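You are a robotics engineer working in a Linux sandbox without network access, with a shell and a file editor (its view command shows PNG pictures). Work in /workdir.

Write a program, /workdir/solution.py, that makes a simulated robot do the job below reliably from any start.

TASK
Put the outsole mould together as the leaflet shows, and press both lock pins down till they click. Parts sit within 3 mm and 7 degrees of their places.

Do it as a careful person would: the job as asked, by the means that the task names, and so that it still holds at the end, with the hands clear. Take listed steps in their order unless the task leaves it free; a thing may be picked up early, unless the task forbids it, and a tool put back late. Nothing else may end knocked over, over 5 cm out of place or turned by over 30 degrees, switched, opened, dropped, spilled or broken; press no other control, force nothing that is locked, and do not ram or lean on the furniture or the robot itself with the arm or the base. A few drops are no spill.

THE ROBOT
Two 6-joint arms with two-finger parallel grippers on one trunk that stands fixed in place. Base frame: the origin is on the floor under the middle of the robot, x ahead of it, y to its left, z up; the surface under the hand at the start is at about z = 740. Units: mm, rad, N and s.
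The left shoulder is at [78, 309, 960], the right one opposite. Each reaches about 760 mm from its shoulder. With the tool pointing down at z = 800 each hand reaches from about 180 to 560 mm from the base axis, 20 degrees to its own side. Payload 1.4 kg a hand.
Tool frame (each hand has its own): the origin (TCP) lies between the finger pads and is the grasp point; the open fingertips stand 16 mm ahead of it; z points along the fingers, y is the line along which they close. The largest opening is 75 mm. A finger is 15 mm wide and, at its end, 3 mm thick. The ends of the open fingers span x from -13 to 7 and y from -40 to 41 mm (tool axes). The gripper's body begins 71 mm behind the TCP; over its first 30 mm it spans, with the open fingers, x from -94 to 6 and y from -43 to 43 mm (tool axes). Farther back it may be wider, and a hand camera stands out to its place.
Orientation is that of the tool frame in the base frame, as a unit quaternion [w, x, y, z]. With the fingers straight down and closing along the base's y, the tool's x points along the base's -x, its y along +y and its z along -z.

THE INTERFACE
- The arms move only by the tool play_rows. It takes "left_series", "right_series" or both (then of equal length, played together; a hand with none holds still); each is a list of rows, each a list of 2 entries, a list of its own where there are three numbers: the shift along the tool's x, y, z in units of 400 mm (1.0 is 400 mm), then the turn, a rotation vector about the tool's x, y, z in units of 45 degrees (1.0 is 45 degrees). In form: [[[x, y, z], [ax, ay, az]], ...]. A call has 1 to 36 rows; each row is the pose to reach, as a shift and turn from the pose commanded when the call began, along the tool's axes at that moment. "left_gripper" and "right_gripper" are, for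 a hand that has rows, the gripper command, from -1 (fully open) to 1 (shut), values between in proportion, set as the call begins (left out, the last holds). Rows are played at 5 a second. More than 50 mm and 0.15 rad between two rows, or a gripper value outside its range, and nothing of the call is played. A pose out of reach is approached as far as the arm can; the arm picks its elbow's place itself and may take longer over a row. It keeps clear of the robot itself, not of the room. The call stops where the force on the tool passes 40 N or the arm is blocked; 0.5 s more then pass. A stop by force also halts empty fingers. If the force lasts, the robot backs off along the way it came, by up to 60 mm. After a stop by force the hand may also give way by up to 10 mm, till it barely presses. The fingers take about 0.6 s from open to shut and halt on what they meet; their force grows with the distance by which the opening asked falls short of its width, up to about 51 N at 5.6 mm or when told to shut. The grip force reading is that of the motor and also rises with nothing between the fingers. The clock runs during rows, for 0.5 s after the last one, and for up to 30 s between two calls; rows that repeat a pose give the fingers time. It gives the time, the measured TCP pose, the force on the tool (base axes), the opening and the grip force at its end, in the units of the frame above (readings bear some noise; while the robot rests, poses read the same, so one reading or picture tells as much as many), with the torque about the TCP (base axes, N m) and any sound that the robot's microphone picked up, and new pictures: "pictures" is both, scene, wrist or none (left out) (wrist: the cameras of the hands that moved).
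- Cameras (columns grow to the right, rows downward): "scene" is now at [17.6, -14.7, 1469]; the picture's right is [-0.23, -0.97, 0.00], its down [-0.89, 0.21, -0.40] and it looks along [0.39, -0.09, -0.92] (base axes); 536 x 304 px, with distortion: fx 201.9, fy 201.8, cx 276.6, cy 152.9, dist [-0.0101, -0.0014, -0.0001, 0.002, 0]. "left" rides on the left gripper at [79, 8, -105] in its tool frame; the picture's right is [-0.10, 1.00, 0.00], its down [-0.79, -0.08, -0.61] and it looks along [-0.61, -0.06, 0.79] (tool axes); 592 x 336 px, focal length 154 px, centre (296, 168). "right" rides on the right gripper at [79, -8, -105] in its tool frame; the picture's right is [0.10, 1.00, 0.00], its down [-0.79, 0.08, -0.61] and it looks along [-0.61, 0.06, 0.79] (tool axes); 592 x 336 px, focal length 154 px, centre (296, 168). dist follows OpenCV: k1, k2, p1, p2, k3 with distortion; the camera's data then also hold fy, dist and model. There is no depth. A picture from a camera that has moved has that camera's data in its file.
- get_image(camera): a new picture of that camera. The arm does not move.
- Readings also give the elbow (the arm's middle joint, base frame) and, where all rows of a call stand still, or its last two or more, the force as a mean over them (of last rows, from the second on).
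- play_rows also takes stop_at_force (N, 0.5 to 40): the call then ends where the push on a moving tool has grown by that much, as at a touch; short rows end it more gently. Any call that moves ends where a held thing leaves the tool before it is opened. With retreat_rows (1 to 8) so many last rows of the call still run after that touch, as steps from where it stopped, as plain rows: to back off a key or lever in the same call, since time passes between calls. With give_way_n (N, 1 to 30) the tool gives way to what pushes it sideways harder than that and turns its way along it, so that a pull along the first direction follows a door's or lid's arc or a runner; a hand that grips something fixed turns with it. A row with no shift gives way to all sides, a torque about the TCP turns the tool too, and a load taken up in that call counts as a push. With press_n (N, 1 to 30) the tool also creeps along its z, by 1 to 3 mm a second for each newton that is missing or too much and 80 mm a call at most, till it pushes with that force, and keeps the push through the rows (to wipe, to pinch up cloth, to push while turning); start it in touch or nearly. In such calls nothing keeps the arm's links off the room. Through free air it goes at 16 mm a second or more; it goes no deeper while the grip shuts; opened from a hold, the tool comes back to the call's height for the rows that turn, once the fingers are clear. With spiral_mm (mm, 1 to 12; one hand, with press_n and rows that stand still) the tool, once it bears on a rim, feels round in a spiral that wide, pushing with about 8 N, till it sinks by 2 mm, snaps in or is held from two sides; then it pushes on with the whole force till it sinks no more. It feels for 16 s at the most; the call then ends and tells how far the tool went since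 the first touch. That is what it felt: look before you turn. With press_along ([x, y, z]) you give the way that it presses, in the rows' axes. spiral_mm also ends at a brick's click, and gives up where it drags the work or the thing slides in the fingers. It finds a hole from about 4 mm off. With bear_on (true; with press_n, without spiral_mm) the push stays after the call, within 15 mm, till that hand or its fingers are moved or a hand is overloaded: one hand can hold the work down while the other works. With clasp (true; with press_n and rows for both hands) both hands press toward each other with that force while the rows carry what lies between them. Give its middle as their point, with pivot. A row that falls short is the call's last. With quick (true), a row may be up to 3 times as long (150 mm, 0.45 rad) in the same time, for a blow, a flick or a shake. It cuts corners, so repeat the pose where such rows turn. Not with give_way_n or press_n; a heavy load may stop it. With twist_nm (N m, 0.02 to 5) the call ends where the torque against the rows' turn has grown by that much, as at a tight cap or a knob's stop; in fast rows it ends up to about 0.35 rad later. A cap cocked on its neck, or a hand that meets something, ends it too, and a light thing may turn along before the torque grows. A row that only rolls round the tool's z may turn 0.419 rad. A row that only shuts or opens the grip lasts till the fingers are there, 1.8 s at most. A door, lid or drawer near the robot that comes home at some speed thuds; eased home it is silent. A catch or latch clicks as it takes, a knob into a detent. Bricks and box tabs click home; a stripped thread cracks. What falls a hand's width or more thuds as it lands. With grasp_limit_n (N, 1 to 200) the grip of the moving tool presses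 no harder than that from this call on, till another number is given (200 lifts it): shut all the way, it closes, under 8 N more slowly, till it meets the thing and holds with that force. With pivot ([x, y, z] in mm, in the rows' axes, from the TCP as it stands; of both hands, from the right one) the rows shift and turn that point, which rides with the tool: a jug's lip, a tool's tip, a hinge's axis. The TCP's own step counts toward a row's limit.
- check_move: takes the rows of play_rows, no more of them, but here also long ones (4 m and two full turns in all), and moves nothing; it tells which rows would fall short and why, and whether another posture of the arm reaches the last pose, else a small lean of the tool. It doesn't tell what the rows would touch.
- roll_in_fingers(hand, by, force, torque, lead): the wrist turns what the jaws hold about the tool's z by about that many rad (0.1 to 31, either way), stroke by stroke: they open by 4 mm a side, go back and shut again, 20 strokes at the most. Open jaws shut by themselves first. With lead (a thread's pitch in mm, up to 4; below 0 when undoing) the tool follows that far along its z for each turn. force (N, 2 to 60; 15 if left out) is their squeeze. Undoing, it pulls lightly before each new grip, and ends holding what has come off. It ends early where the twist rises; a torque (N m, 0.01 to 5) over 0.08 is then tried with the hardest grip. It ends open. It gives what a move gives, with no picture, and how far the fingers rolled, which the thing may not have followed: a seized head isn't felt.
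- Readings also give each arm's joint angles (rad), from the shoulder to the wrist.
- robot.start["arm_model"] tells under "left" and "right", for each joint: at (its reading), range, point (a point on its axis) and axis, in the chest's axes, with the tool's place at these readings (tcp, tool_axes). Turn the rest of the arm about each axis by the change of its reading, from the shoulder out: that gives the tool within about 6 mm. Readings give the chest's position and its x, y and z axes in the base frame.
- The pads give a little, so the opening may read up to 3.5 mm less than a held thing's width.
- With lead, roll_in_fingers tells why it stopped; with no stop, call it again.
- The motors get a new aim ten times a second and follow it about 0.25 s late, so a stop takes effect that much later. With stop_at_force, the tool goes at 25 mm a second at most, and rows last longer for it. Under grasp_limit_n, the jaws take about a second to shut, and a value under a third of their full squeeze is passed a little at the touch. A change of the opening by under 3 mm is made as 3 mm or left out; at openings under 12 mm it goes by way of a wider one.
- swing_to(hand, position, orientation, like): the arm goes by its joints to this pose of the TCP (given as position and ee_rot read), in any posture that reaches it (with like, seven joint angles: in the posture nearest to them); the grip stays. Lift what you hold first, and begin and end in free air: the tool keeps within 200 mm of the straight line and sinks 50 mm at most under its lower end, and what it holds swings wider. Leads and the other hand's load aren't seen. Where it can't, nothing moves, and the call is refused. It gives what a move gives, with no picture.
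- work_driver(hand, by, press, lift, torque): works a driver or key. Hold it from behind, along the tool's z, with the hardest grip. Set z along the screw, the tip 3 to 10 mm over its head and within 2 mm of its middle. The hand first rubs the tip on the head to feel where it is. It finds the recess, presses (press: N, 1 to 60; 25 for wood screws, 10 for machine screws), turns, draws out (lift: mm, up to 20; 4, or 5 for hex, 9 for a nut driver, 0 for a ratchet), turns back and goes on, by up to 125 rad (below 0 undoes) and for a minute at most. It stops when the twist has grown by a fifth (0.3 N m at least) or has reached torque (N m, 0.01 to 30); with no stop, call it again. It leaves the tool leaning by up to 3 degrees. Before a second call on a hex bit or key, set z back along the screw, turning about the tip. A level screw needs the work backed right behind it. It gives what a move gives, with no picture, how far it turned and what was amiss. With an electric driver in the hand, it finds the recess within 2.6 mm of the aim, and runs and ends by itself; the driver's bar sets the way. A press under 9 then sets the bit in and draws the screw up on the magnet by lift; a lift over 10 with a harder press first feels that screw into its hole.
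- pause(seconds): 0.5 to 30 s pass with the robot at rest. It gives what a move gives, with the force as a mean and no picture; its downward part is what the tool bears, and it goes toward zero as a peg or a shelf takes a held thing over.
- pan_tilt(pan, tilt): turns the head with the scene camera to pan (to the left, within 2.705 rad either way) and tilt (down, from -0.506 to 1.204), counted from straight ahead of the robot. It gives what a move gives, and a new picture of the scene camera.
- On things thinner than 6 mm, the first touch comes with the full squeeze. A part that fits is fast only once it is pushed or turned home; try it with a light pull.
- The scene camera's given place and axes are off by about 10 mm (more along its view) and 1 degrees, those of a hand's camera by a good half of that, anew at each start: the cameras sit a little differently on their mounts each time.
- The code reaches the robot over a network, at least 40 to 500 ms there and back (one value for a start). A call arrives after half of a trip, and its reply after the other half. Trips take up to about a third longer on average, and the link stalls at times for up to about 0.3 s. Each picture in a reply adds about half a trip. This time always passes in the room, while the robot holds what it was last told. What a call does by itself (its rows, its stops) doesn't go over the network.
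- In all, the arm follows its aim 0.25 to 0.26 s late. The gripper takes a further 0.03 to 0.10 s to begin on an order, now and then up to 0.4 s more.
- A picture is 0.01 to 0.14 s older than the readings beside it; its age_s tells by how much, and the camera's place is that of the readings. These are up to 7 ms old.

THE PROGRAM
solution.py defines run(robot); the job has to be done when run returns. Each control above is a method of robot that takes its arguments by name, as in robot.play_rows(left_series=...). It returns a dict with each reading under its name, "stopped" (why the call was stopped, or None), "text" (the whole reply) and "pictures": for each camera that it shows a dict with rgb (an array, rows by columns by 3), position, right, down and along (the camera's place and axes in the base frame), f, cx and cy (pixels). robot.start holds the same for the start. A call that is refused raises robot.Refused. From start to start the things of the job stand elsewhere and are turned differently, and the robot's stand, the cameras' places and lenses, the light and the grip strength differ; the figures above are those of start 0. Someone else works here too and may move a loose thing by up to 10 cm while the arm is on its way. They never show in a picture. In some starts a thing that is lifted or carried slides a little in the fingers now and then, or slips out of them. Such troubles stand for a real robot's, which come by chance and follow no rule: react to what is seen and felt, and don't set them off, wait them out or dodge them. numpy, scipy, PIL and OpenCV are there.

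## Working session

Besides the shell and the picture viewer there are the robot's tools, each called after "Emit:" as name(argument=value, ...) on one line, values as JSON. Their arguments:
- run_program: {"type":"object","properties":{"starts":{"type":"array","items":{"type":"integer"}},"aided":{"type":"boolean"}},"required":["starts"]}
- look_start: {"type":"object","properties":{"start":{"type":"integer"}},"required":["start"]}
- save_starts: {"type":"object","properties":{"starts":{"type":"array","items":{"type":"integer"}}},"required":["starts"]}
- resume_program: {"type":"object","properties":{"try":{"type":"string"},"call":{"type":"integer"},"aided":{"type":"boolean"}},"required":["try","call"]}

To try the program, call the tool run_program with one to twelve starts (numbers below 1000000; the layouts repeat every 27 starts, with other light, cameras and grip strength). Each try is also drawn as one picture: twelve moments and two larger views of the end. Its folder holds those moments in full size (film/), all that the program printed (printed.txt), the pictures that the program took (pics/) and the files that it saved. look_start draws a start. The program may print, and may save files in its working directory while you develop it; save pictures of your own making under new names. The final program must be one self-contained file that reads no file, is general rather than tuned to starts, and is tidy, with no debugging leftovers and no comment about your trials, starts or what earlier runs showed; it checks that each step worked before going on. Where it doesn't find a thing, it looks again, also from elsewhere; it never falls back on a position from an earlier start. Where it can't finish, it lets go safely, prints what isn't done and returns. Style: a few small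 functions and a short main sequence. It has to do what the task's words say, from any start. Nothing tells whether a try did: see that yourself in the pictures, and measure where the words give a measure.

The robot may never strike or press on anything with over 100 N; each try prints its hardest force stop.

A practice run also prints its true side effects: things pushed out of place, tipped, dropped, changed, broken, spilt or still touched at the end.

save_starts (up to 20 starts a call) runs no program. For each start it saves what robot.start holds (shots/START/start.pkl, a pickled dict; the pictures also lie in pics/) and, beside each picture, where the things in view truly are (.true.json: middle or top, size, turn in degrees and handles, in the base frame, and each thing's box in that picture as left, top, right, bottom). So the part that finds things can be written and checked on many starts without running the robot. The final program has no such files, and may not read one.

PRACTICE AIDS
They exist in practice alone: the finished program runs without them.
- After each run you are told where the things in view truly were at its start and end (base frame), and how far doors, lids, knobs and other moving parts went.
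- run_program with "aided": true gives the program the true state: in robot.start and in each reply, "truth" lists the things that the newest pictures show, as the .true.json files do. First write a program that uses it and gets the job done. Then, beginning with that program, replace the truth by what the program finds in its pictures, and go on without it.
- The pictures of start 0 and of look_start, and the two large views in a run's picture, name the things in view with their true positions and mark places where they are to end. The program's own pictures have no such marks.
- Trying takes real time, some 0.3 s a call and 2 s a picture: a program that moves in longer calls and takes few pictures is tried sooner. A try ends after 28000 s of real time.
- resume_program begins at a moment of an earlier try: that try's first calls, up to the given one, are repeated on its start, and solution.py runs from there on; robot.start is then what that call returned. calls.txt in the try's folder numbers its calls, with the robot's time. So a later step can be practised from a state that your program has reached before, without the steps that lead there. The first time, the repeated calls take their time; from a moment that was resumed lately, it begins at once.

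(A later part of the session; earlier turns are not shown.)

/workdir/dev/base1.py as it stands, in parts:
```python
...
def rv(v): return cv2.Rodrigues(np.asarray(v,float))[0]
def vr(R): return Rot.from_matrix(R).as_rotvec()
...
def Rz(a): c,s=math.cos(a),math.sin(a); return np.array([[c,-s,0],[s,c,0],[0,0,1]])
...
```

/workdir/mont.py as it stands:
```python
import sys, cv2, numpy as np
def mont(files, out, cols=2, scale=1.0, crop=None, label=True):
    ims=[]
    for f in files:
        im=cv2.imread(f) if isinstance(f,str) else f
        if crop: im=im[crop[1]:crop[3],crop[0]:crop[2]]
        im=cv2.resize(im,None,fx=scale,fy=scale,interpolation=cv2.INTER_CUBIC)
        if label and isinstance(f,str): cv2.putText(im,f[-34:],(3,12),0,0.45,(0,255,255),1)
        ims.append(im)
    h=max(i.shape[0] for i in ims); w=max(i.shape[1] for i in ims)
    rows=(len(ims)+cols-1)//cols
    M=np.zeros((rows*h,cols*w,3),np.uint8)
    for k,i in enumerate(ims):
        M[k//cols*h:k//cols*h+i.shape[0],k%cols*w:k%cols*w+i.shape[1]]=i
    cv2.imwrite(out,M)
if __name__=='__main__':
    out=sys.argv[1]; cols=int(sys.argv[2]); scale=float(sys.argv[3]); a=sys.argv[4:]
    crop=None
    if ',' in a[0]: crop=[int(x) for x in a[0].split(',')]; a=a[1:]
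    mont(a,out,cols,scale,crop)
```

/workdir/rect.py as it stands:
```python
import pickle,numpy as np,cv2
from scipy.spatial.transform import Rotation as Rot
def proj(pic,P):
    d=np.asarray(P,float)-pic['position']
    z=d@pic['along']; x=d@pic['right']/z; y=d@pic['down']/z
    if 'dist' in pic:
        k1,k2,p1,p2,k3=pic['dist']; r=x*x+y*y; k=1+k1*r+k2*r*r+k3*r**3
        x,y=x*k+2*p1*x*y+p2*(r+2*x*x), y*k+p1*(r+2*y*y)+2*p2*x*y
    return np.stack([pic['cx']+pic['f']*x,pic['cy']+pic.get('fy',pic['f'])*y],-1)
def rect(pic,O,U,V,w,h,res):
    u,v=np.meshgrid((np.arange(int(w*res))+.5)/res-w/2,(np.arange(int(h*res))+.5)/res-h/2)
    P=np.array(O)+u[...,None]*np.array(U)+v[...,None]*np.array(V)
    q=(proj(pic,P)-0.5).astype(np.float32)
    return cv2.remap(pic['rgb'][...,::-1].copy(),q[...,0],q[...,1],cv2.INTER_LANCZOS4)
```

View /workdir/v/a.png

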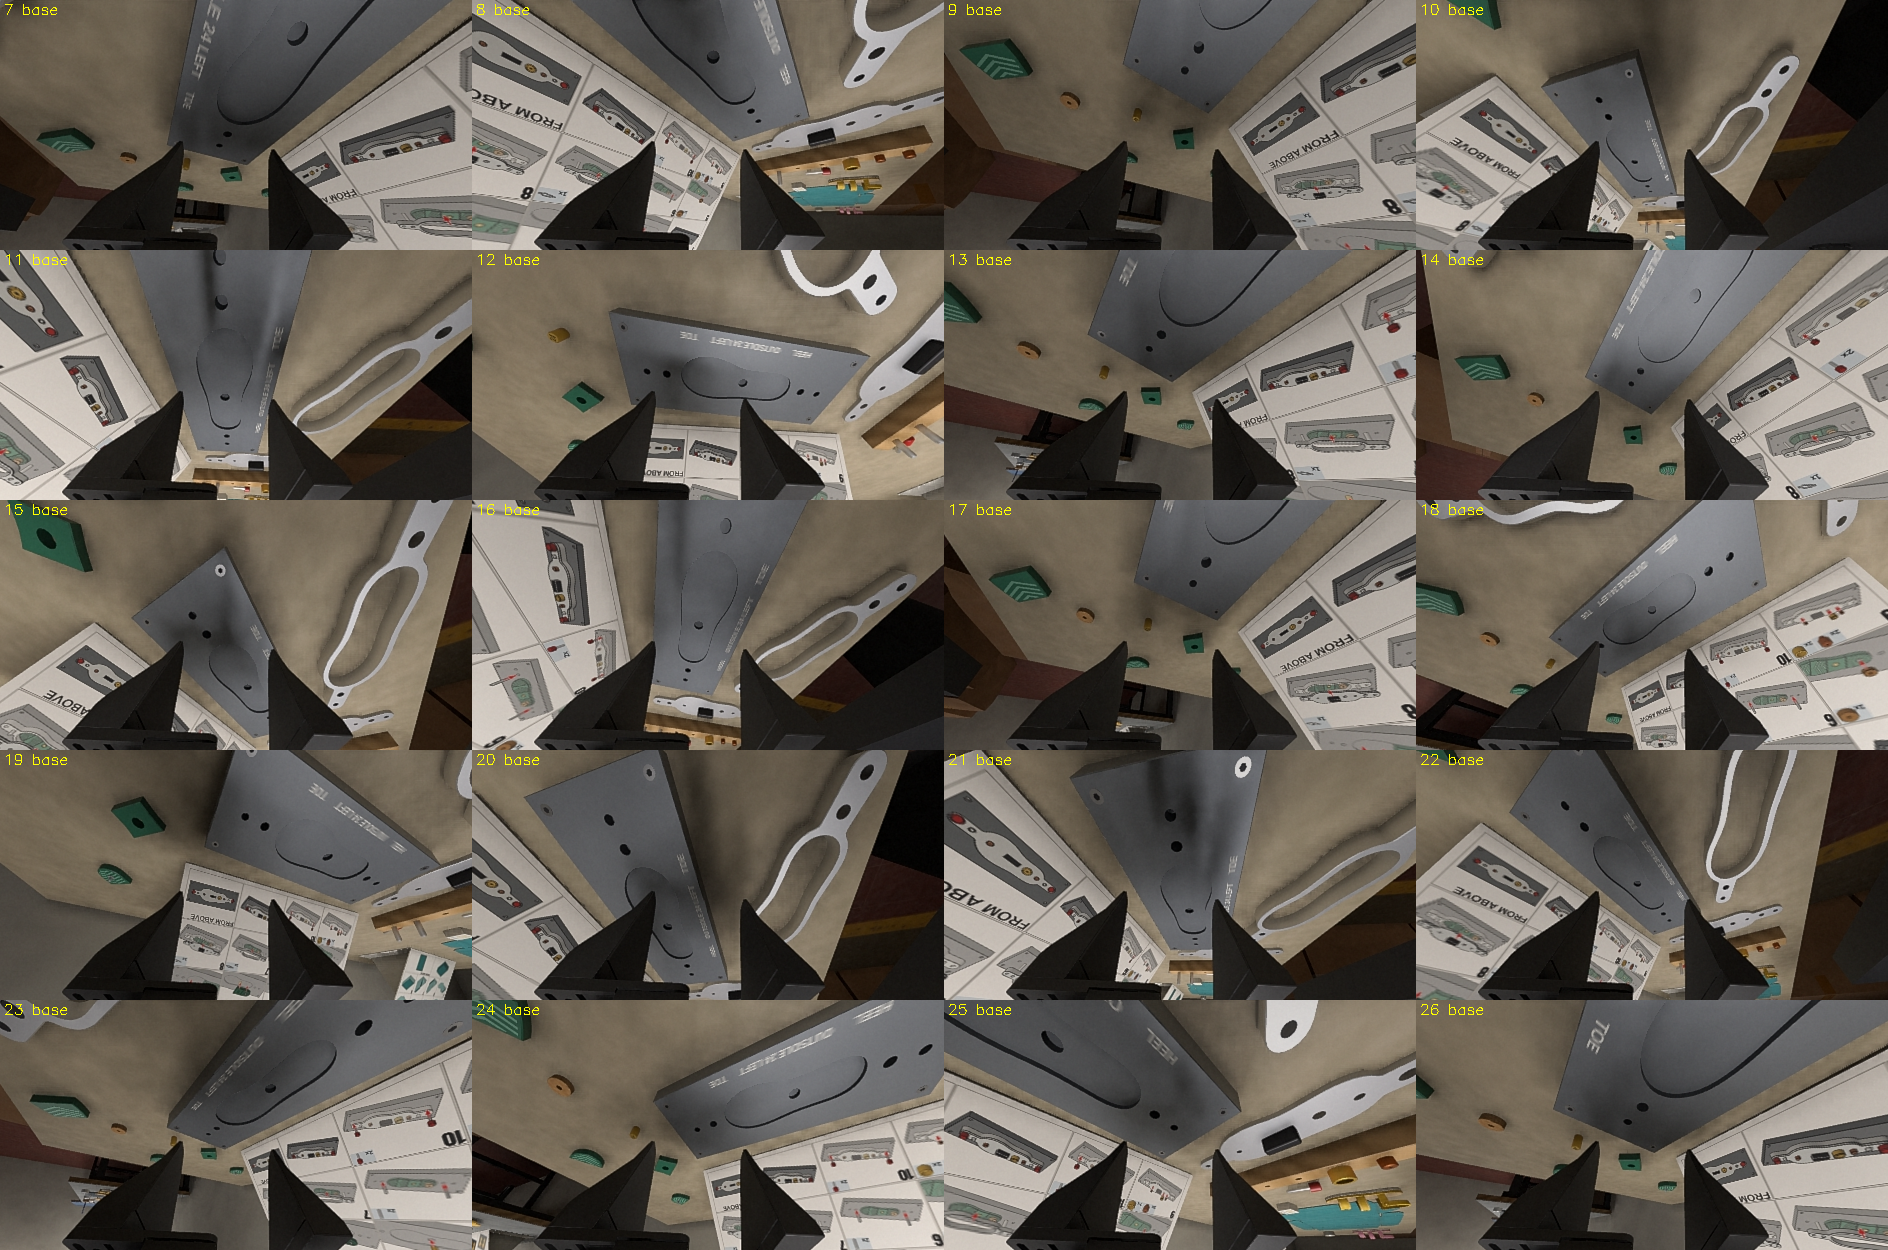

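View /workdir/v/b.png

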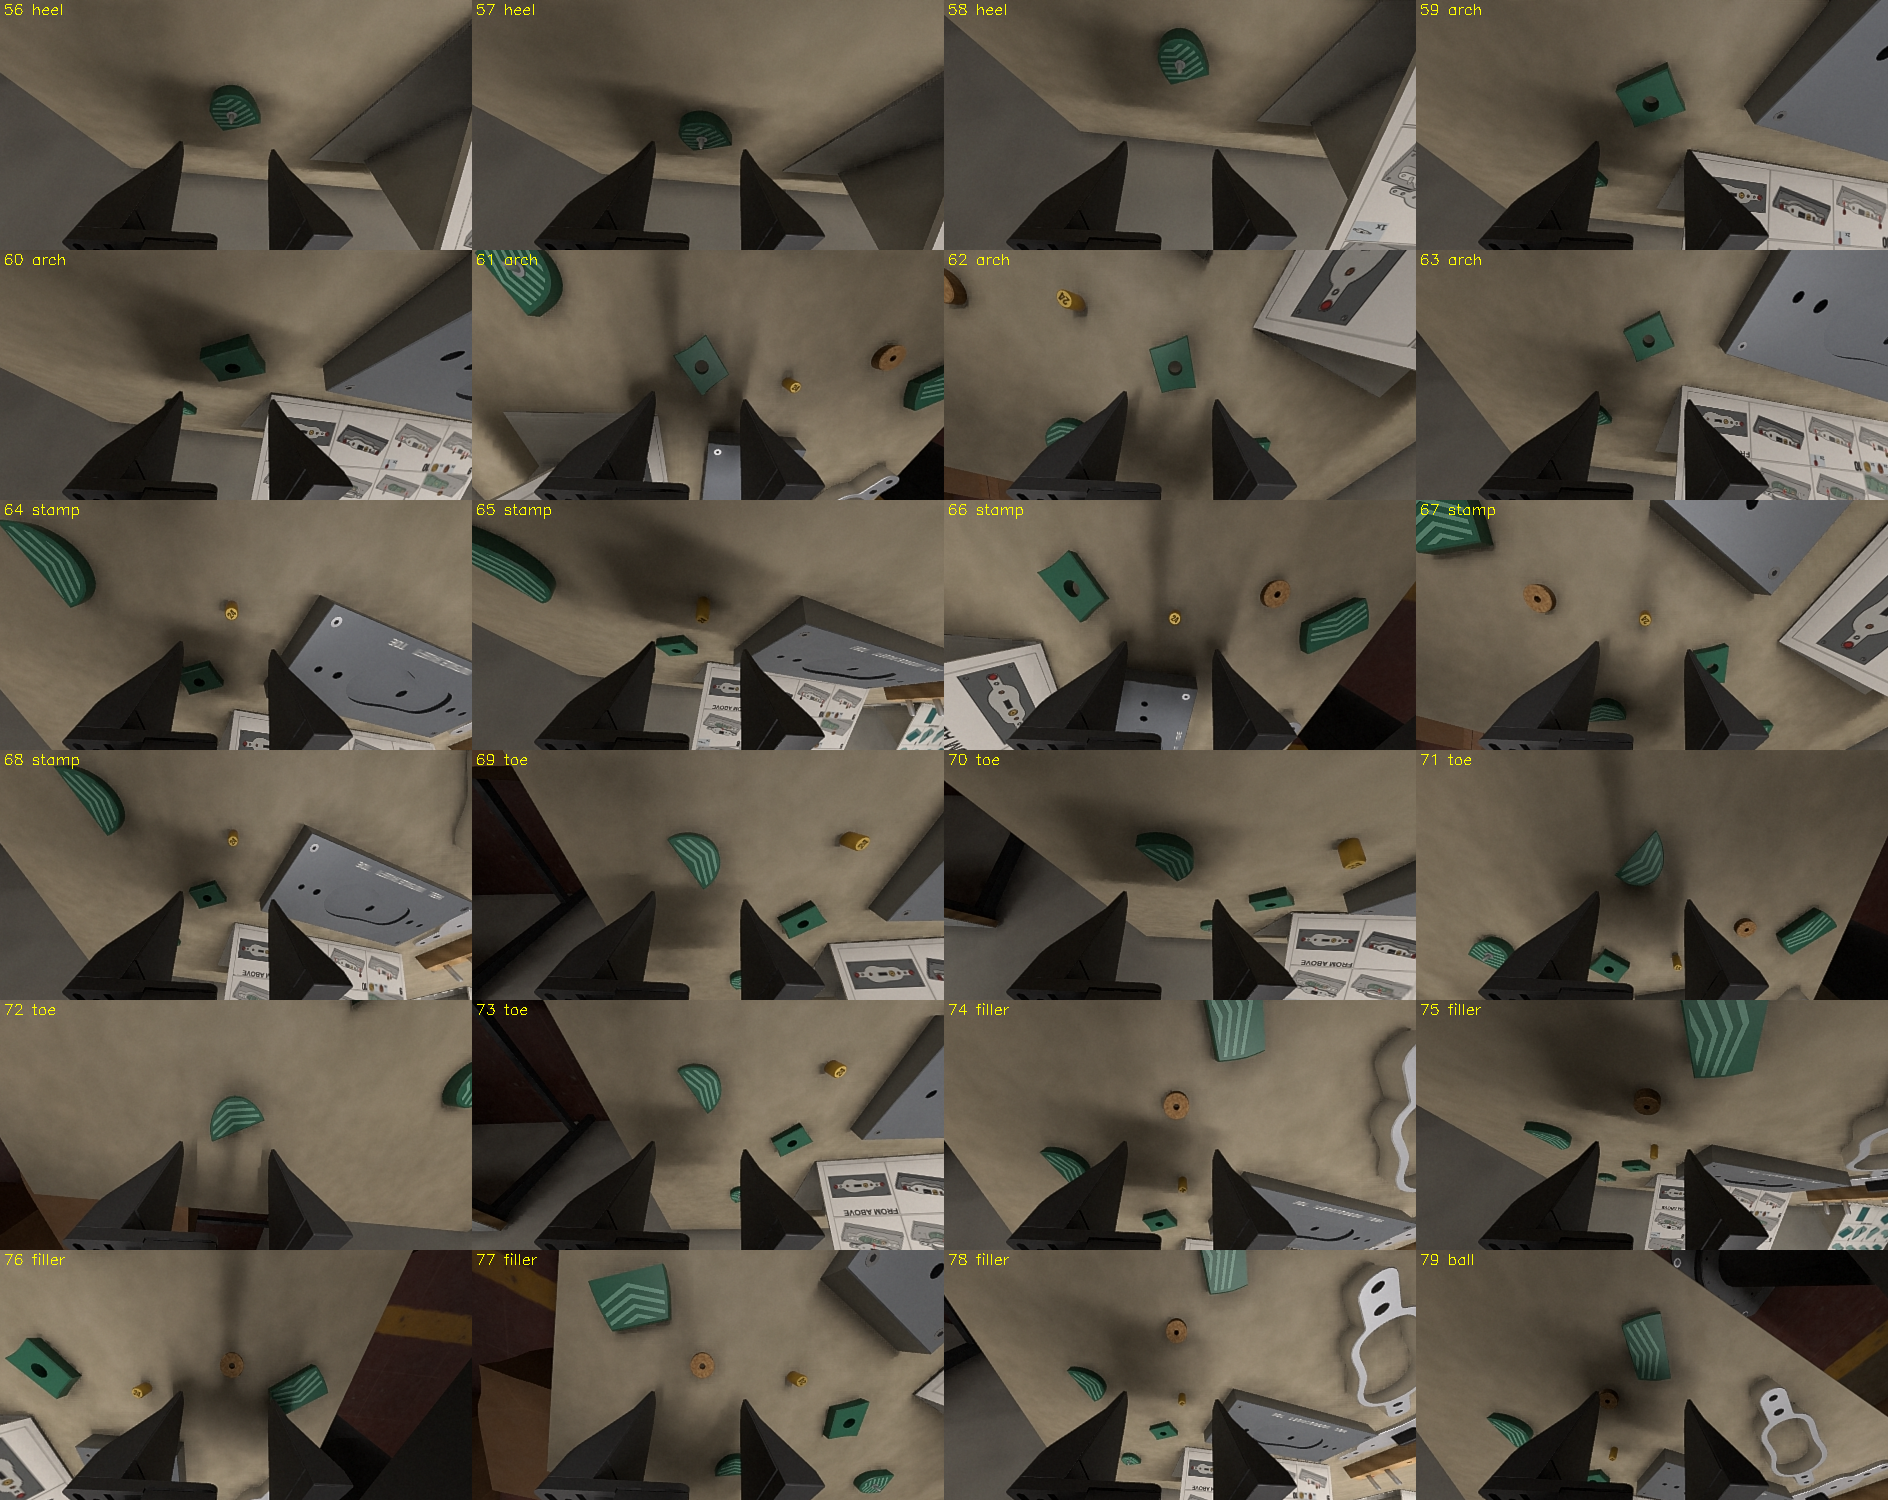

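View /workdir/v/c.png

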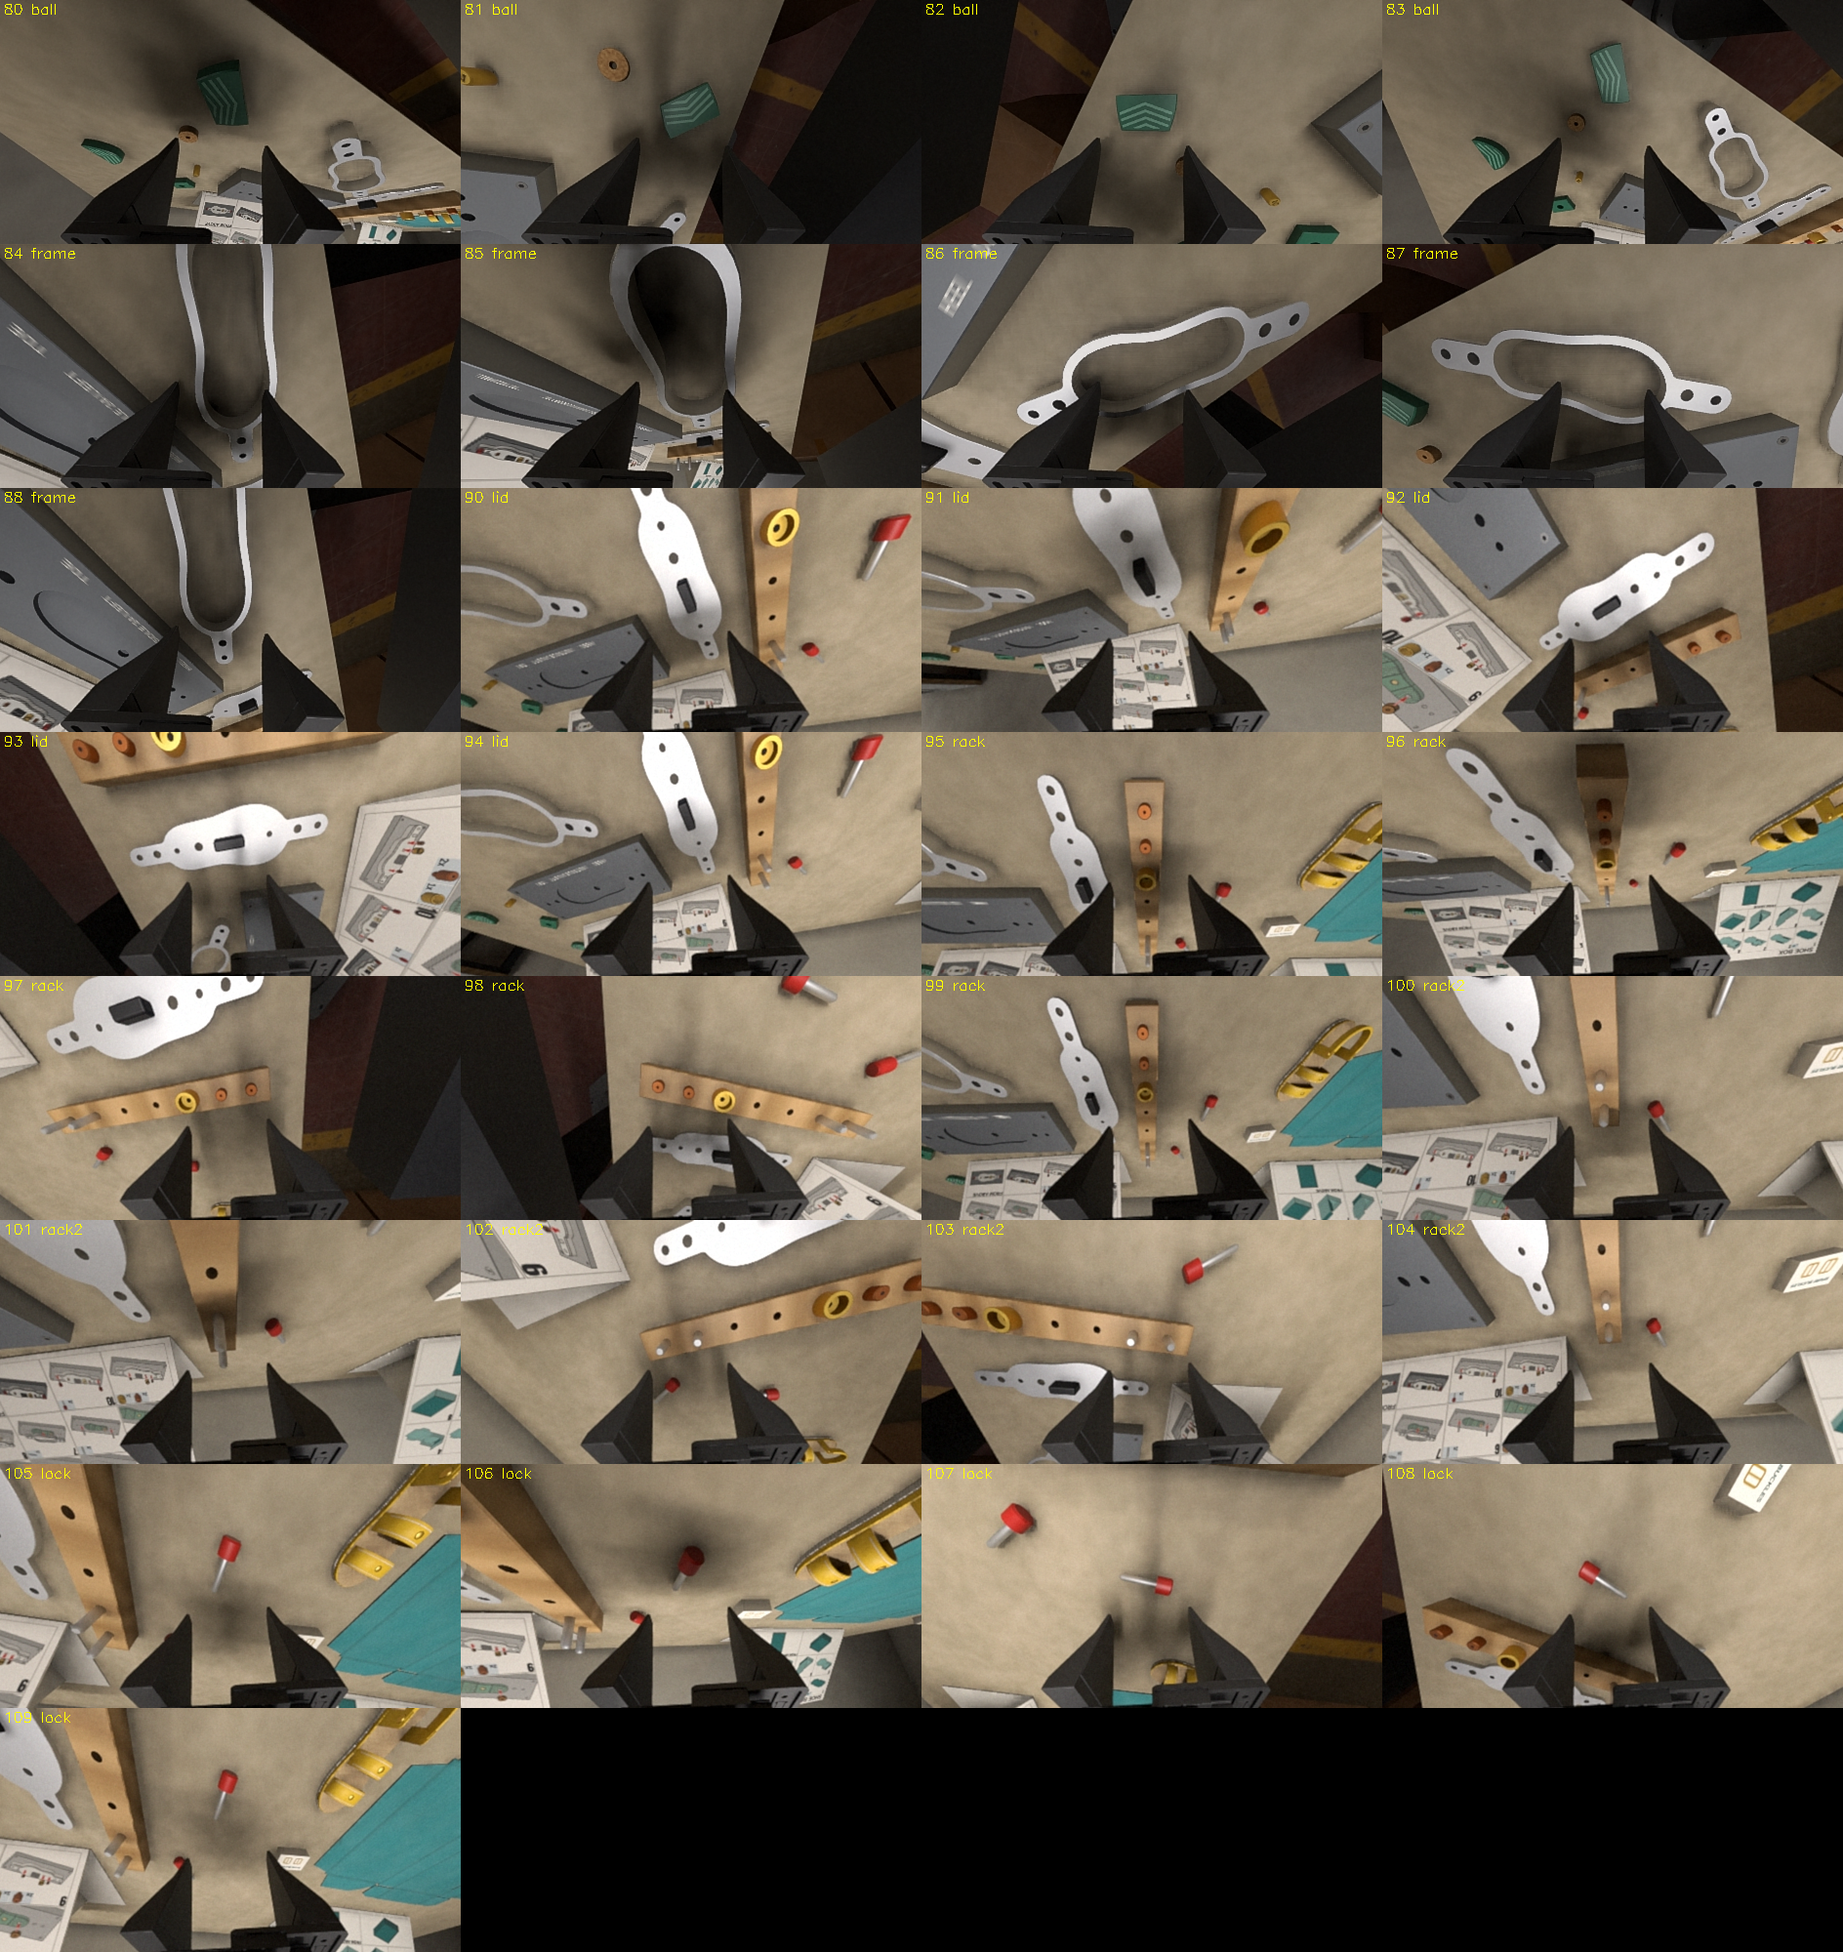

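```bash
cd /workdir; python3 - <<'E'
from rect import *
from mont import mont
L=pickle.load(open('runs/006_start7/log.pkl','rb'))
def P(i): return L[i]['pictures'][L[i]['hand']]
ims=[]
for i in (12,19,11,24):
    im=cv2.resize(P(i)['rgb'][:200,100:500,::-1],None,fx=2.2,fy=2.2,interpolation=cv2.INTER_CUBIC)
    im=np.clip(im*1.5,0,255).astype(np.uint8)
    ims.append(im)
    r=rect(P(i),[450,0,765],[0,-1,0],[-1,0,0],400,200,2.2); ims.append(np.clip(r*1.5,0,255).astype(np.uint8))
mont(ims,'v/a.png',2)
E
```

```text
(no output)
```

View /workdir/v/a.png

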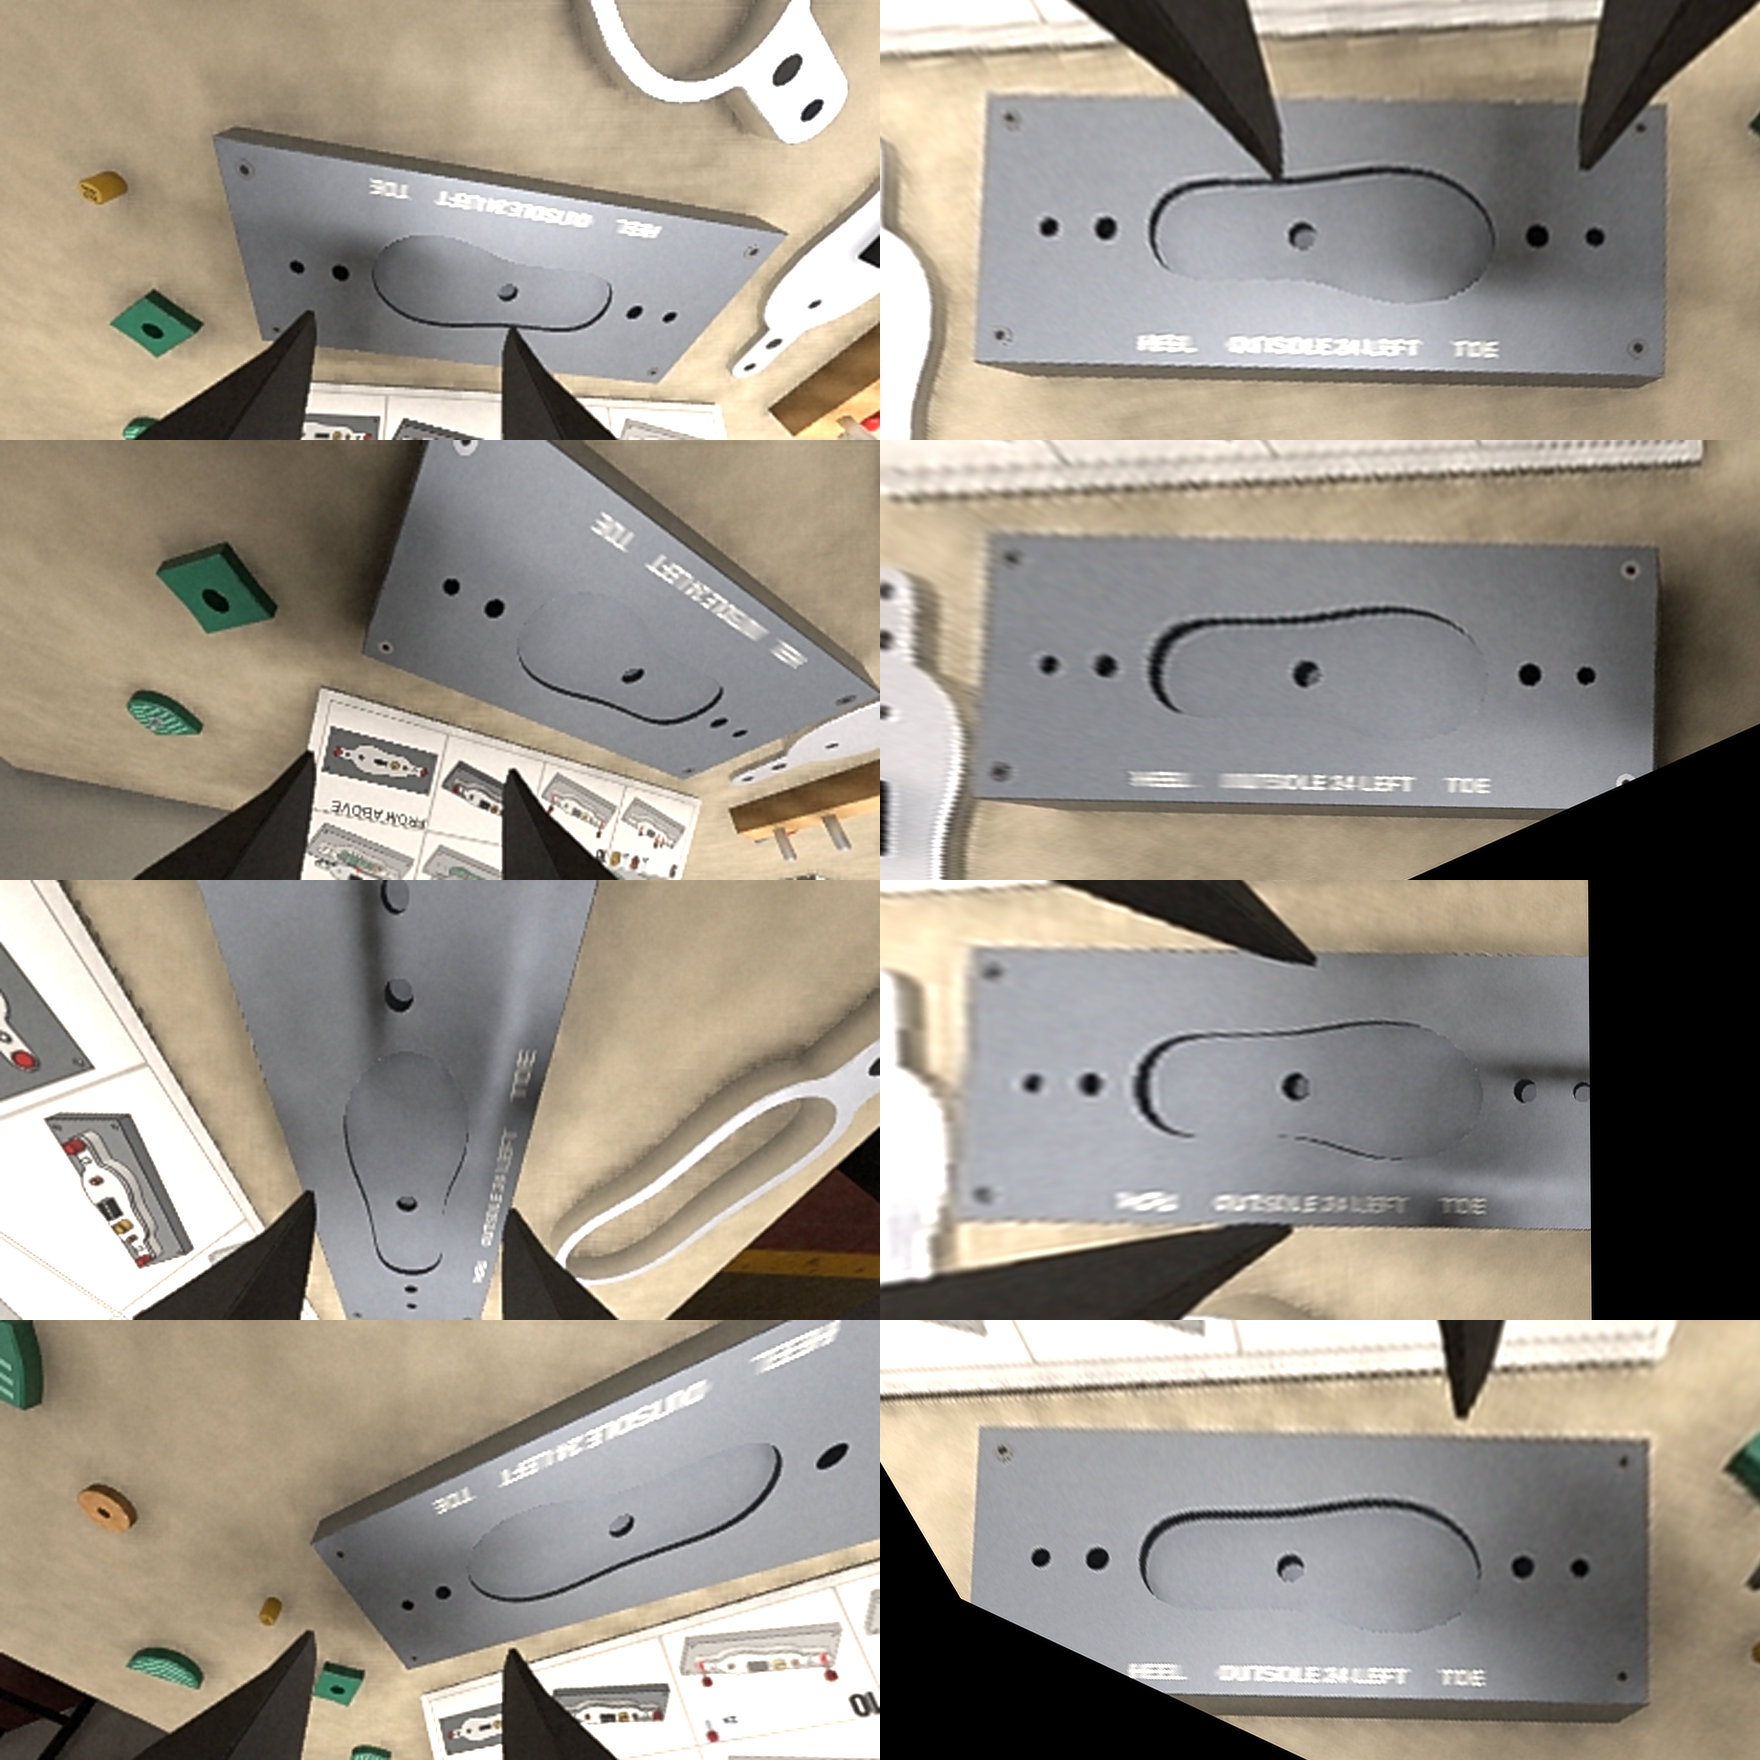

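```bash
cd /workdir; cat > trk.py <<'E'
exec(open('/workdir/dev/base1.py').read())
from mont import mont
from scipy.optimize import least_squares
def T(R=np.eye(3),p=(0,0,0)):
    M=np.eye(4); M[:3,:3]=R; M[:3,3]=p; return M
def inv(M): return T(M[:3,:3].T,-M[:3,:3].T@M[:3,3])
def ap(M,P): return np.asarray(P)@M[:3,:3].T+M[:3,3]
def ex(v): return T(rv(v[3:]),v[:3])
def lg(M): return np.r_[M[:3,3],vr(M[:3,:3])]
def camT(p):
    return T(Rot.from_matrix(np.array([p['right'],p['down'],p['along']]).T).as_matrix(),p['position'])
def px(p,X): return X[...,:2]/X[...,2:]*p['f']+[p['cx']-.5,p['cy']-.5]
def circle(x,y,r,n=16):
    a=np.arange(n)*2*np.pi/n; return np.c_[x+r*np.cos(a),y+r*np.sin(a)]
def rectl(a,b,step=6):
    c=np.array([[-a,-b],[a,-b],[a,b],[-a,b],[-a,-b]],float)
    return np.vstack([np.linspace(p,q,int(np.linalg.norm(q-p)/step)+1,endpoint=False) for p,q in zip(c,c[1:])])
def samp(img,q):
    q=q.astype(np.float32); return cv2.remap(img,q[...,0],q[...,1],cv2.INTER_CUBIC,borderMode=cv2.BORDER_REPLICATE)
def fingermask(pic):
    g=cv2.GaussianBlur(pic['rgb'].max(2),(0,0),1); m=np.zeros(g.shape,np.uint8)
    for poly in ([(243,135),(235,135),(165,190),(100,245),(100,336),(245,336)],[(326,138),(338,138),(440,215),(470,250),(470,336),(324,336)],[(100,215),(470,215),(470,336),(100,336)]):
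        cv2.fillPoly(m,[np.array(poly)],1)
    return m
def search(img,u,n,rng,sig):
    s=np.arange(-rng-1,rng+1.01,.25)
    prof=samp(img,u[:,None]+n[:,None]*s[None,:,None])
    g=prof[:,6:]-prof[:,:-6]; s=s[3:-3]
    g=np.linalg.norm(g,axis=2) if g.ndim==3 else np.maximum(g,0)
    pk=(g[:,1:-1]>=g[:,2:])&(g[:,1:-1]>g[:,:-2])
    sc=pk*g[:,1:-1]*np.exp(-.5*(s[1:-1]/sig)**2); k=sc.argmax(1)+1; i=np.arange(len(k))
    a,b,c=g[i,k-1],g[i,k],g[i,k+1]
    return s[k]+.25*np.clip(.5*(a-c)/np.minimum(a-2*b+c,-1e-6),-1,1), b*(sc.max(1)>0)
def draw(pic,us,scale=2,gain=1.4,cols=((0,0,255),(0,255,0),(255,0,255))):
    im=cv2.resize(np.clip(pic['rgb'][...,::-1]*gain,0,255).astype(np.uint8),None,fx=scale,fy=scale,interpolation=cv2.INTER_CUBIC)
    for u,c in zip(us,cols):
        for x,y in u:
            if abs(x)<2000 and abs(y)<2000: cv2.circle(im,(int(((x+.5)*scale-.5)*16),int(((y+.5)*scale-.5)*16)),10,c,-1,cv2.LINE_AA,4)
    return im
E
cat > fitbase.py <<'E'
from trk import *
import sys
L=pickle.load(open('runs/006_start7/log.pkl','rb'))
V=[o for o in L if o.get('pictures') and o.get('tag') in('base','stamp','frame','lid','arch','rack2')]
par0=np.array([150,60,95,121,5.3,4.3,-10,6.3,4.])
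def model(par):
    a,b,g,l,rg,rl,sx,rs,dp=par
    loops=[(rectl(150,60)*[a/150,b/60],0),(circle(g,0,rg),0),(circle(-g,0,rg),0),(circle(l,0,rl),0),(circle(-l,0,rl),0),(circle(sx,0,rs),-dp)]
    P=[];Tn=[];K=[]
    for k,(c,z) in enumerate(loops):
        d=np.roll(c,-1,0)-np.roll(c,1,0); P.append(np.c_[c,np.full(len(c),z)]); Tn.append(np.c_[d/np.linalg.norm(d,axis=1)[:,None],np.zeros(len(c))]); K+= [k]*len(c)
    return np.vstack(P),np.vstack(Tn),np.array(K)
def measure(pic,M,par,rng,sig):
    P,Tn,K=model(par); X=ap(M,P); u=px(pic,X); t=px(pic,ap(M,P+Tn*.1))-u; n=np.c_[t[:,1],-t[:,0]]/np.linalg.norm(t,axis=1)[:,None]
    ok=(X[:,2]>20)&(u[:,0]>4)&(u[:,0]<588)&(u[:,1]>4)&(u[:,1]<330)
    ok[ok]&=fingermask(pic)[u[ok,1].astype(int),u[ok,0].astype(int)]==0
    if ok.sum()<20: return None
    rgb=cv2.GaussianBlur(pic['rgb'].astype(np.float32),(0,0),.5)+8
    blue=(rgb[...,2]-rgb[...,0])/rgb.sum(2)*4; lum=np.sqrt(rgb.mean(2))/5
    idx=np.where(ok)[0]; u=u[ok]; n=n[ok]; K=K[ok]
    d1,s1=search(blue,u,n,rng,sig); d2,s2=search(lum,u,-n,rng,sig)
    d=np.where(K==0,d1,-d2); s=np.where(K==0,s1,s2)
    return idx,u+n*d[:,None],n,np.clip(s/.1,0,1)*(s>.04)
def resid(pic,M,P,m): return ((px(pic,ap(M,P[m[0]]))-m[1])*m[2]).sum(1)*m[3]
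def fit(pic,M0,par,sched=(14,10,7,5,3,2,2)):
    M=M0; P=model(par)[0]
    for rng in sched:
        m=measure(pic,M,par,rng,rng*.7)
        if m is None: return None
        f=lambda v:np.r_[resid(pic,ex(v)@M,P,m),lg(ex(v)@M@inv(M0))/[8,8,8,.04,.04,.04]*.5]
        r=least_squares(f,np.zeros(6),loss='cauchy',f_scale=max(.4,rng/6),x_scale=[1,1,1,.01,.01,.01],max_nfev=10); M=ex(r.x)@M
    return M,m,r
if __name__=='__main__':
    B=T(Rz(-np.pi/2),[450,0,765]); out=[]; ims=[]
    for o in V:
        pic=o['pictures'][o['hand']]; M0=inv(camT(pic))@B
        r=fit(pic,M0,par0)
        if r is None: continue
        M,m,r=r; e=resid(pic,M,model(par0)[0],m); good=((np.abs(e)<.7)&(m[3]>0)).mean()
        v=lg(B@inv(M)@inv(camT(pic))@T(p=pic['position'])); v[:3]=(B@inv(M))[:3,3]-pic['position']
        print(o['hand'],o['tag'],len(e),round(good,2),v[:3],v[3:]/D)
        out.append((o,M,good,len(e))); ims.append(draw(pic,[px(pic,ap(M,model(par0)[0][m[0]]))],1)[:220,60:-60])
    pickle.dump(out,open('v/basefit.pkl','wb')); mont(ims[::3],'v/a.png',4)
E
python3 fitbase.py
```

```text
right base 120 0.94 [  3.5 -11.8  -8.3] [-0.6 -3.9  1.5]
right base 133 0.95 [-1.6  1.4 -8.1] [ 0.3 -2.8  0.9]
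right base 83 0.89 [  5.3 -15.8  -5.6] [ 0.7 -2.3  1.8]
right base 216 0.84 [-3.9  2.  -7.1] [-0.1 -1.7  0.8]
right base 169 0.88 [-5.4 -0.6 -4.7] [-0.1 -0.9  0.8]
right base 198 0.84 [  5.6  -1.7 -10.4] [ 0.5 -1.7  1.3]
right base 101 0.95 [ 8.1 -9.8 -7.7] [-1.  -2.5  0.9]
right base 136 0.9 [  4.8  -9.4 -10.5] [-0.7 -2.6  1.1]
right base 112 0.76 [ -7.6   2.5 -16.5] [-0.1 -4.1  0.7]
right base 152 0.9 [-7.1 -0.9 -5.8] [-0.4 -0.8  1. ]
right base 87 0.93 [  2.5 -12.8  -7.5] [-0.5 -3.2  1.6]
right base 176 0.84 [  9.7  -5.2 -10.8] [-0.7 -2.2  0.8]
right base 213 0.81 [ 3.6  1.1 -7.6] [ 0.1 -2.3  1.2]
right base 135 0.79 [ -4.6   1.2 -11.4] [ 0.2 -1.7  0.8]
right base 180 0.77 [-9.9  3.4 -5.8] [-0.4 -3.4  1. ]
right base 188 0.85 [ -2.2   0.5 -10.3] [ 0.5 -2.1  1. ]
right base 175 0.87 [10.9 -8.9 -6.1] [-0.2 -2.   1. ]
right base 196 0.83 [ 8.7 -5.4 -6.5] [-0.3 -1.7  1.2]
right base 122 0.81 [ 2.3  2.8 -7.6] [ 0.1 -1.7  0.6]
right base 101 0.93 [ 7.6 -9.8 -6.4] [-0.8 -2.5  1.2]
right base 141 0.85 [-5.7  0.4 -8.8] [ 0.1 -1.5  0.8]
right base 193 0.81 [ 1.6  2.2 -4.7] [-0.1 -2.1  1.1]
left base 184 0.74 [-2.8 -4.2 -6.5] [-0.7 -4.7 -2.3]
left base 195 0.55 [ -0.7   3.4 -20.4] [-0.4 -5.7 -2.3]
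left base 208 0.75 [-7.7 -6.3  0.3] [-0.  -2.2 -2.2]
left base 95 0.67 [-9.5  6.1 -2.8] [ 0.9 -1.9 -1.1]
left base 193 0.79 [-4.5 -3.2 -5.5] [-0.9 -4.8 -2.1]
left base 218 0.78 [-7.3 -6.5 -1.9] [-0.4 -2.1 -1.9]
left base 203 0.72 [-6.9 -6.1 -1.2] [-0.5 -2.1 -2.3]
left base 154 0.63 [-2.1  8.1  5.2] [-0.4  0.3 -2.4]
left base 154 0.82 [ 0.2 -2.7 -4.2] [-1.9 -3.2 -2.2]
left base 131 0.87 [ 4.  -9.2  1.9] [-2.1 -4.  -2.1]
left base 194 0.53 [-5.2 26.5 -0.3] [-5.1 -5.4 -1.2]
left base 178 0.79 [-3.6 -3.6  0.7] [-0.7 -1.9 -2.3]
left base 104 0.82 [ 1.3 -4.3 -1.9] [-1.4 -3.6 -1.5]
left base 202 0.51 [ 5.5 37.  -4.6] [-7.1 -1.5 -2.4]
left base 156 0.54 [-10.4  18.6   3.4] [-1.5 -2.3 -2.7]
left base 200 0.76 [-7.9 -6.4 -0.3] [-0.7 -2.  -2.1]
left base 91 0.46 [ 38.6  18.4 -71.4] [-16.2  18.3   6. ]
left base 193 0.52 [-23.3   2.8 -37.5] [  1.3 -10.7  -1.7]
left base 138 0.79 [-12.4 -14.2  -1.3] [ 0.  -1.8 -2.1]
left base 168 0.73 [-1.7 -2.3 -9.5] [-2.1 -4.7 -2.4]
left base 169 0.8 [-6.6 -4.4 -1.6] [-0.1 -3.5 -2.1]
left base 207 0.82 [-4.  -2.8 -3.2] [-1.3 -2.7 -2.5]
right arch 85 0.71 [ 1.3  0.9 -0.6] [-2.4 -2.5 -0.6]
right arch 98 0.65 [-11.9  -0.1   3. ] [-2.6 -3.7 -3.1]
right arch 149 0.6 [ -1.5 -12.5 -22.2] [ 4.2 -5.5  2.1]
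right stamp 152 0.84 [  6.1  -0.9 -12.7] [ 0.5 -1.6  0.9]
right stamp 190 0.74 [12.6  2.7 -9.3] [ 0.  -2.6  1.1]
right stamp 37 0.7 [-2.4 11.9  5.8] [-5.9  0.3  1.4]
right stamp 48 0.42 [3.6 7.5 5.4] [-6.4 -0.2 -2.8]
right stamp 196 0.82 [  4.   -0.8 -12.7] [ 0.4 -2.5  0.9]
right frame 50 0.7 [-0.9 -4.  -2.2] [-0.2  1.  -0.1]
right frame 123 0.6 [ 28.   -6.5 -23.6] [ 0.8 -4.1  2.7]
right frame 29 0.69 [-1.3 -0.  -0.5] [-0.3  0.4  0.8]
right frame 123 0.62 [1.5 8.3 3.7] [-1.4  1.9 -0.2]
left lid 121 0.63 [ -6.1 -13.9  -0.6] [ 2.  -3.8 -1.4]
left lid 171 0.8 [-1.6 -5.  -3.4] [ 0.7 -3.5 -1.9]
left lid 79 0.78 [-19.7 -15.  -11.3] [ 1.3 -6.5 -1.5]
left lid 169 0.79 [-1.6 -5.  -0.6] [-0.  -2.5 -2.5]
left rack2 80 0.75 [-17.9 -12.4  11.8] [ 4.  -4.5 -0.4]
left rack2 42 0.88 [-21.8 -28.7  -2.8] [ 4.7 -5.8  3.2]
left rack2 107 0.67 [-11.   -7.6   6.1] [ 2.  -3.3 -1.6]
```

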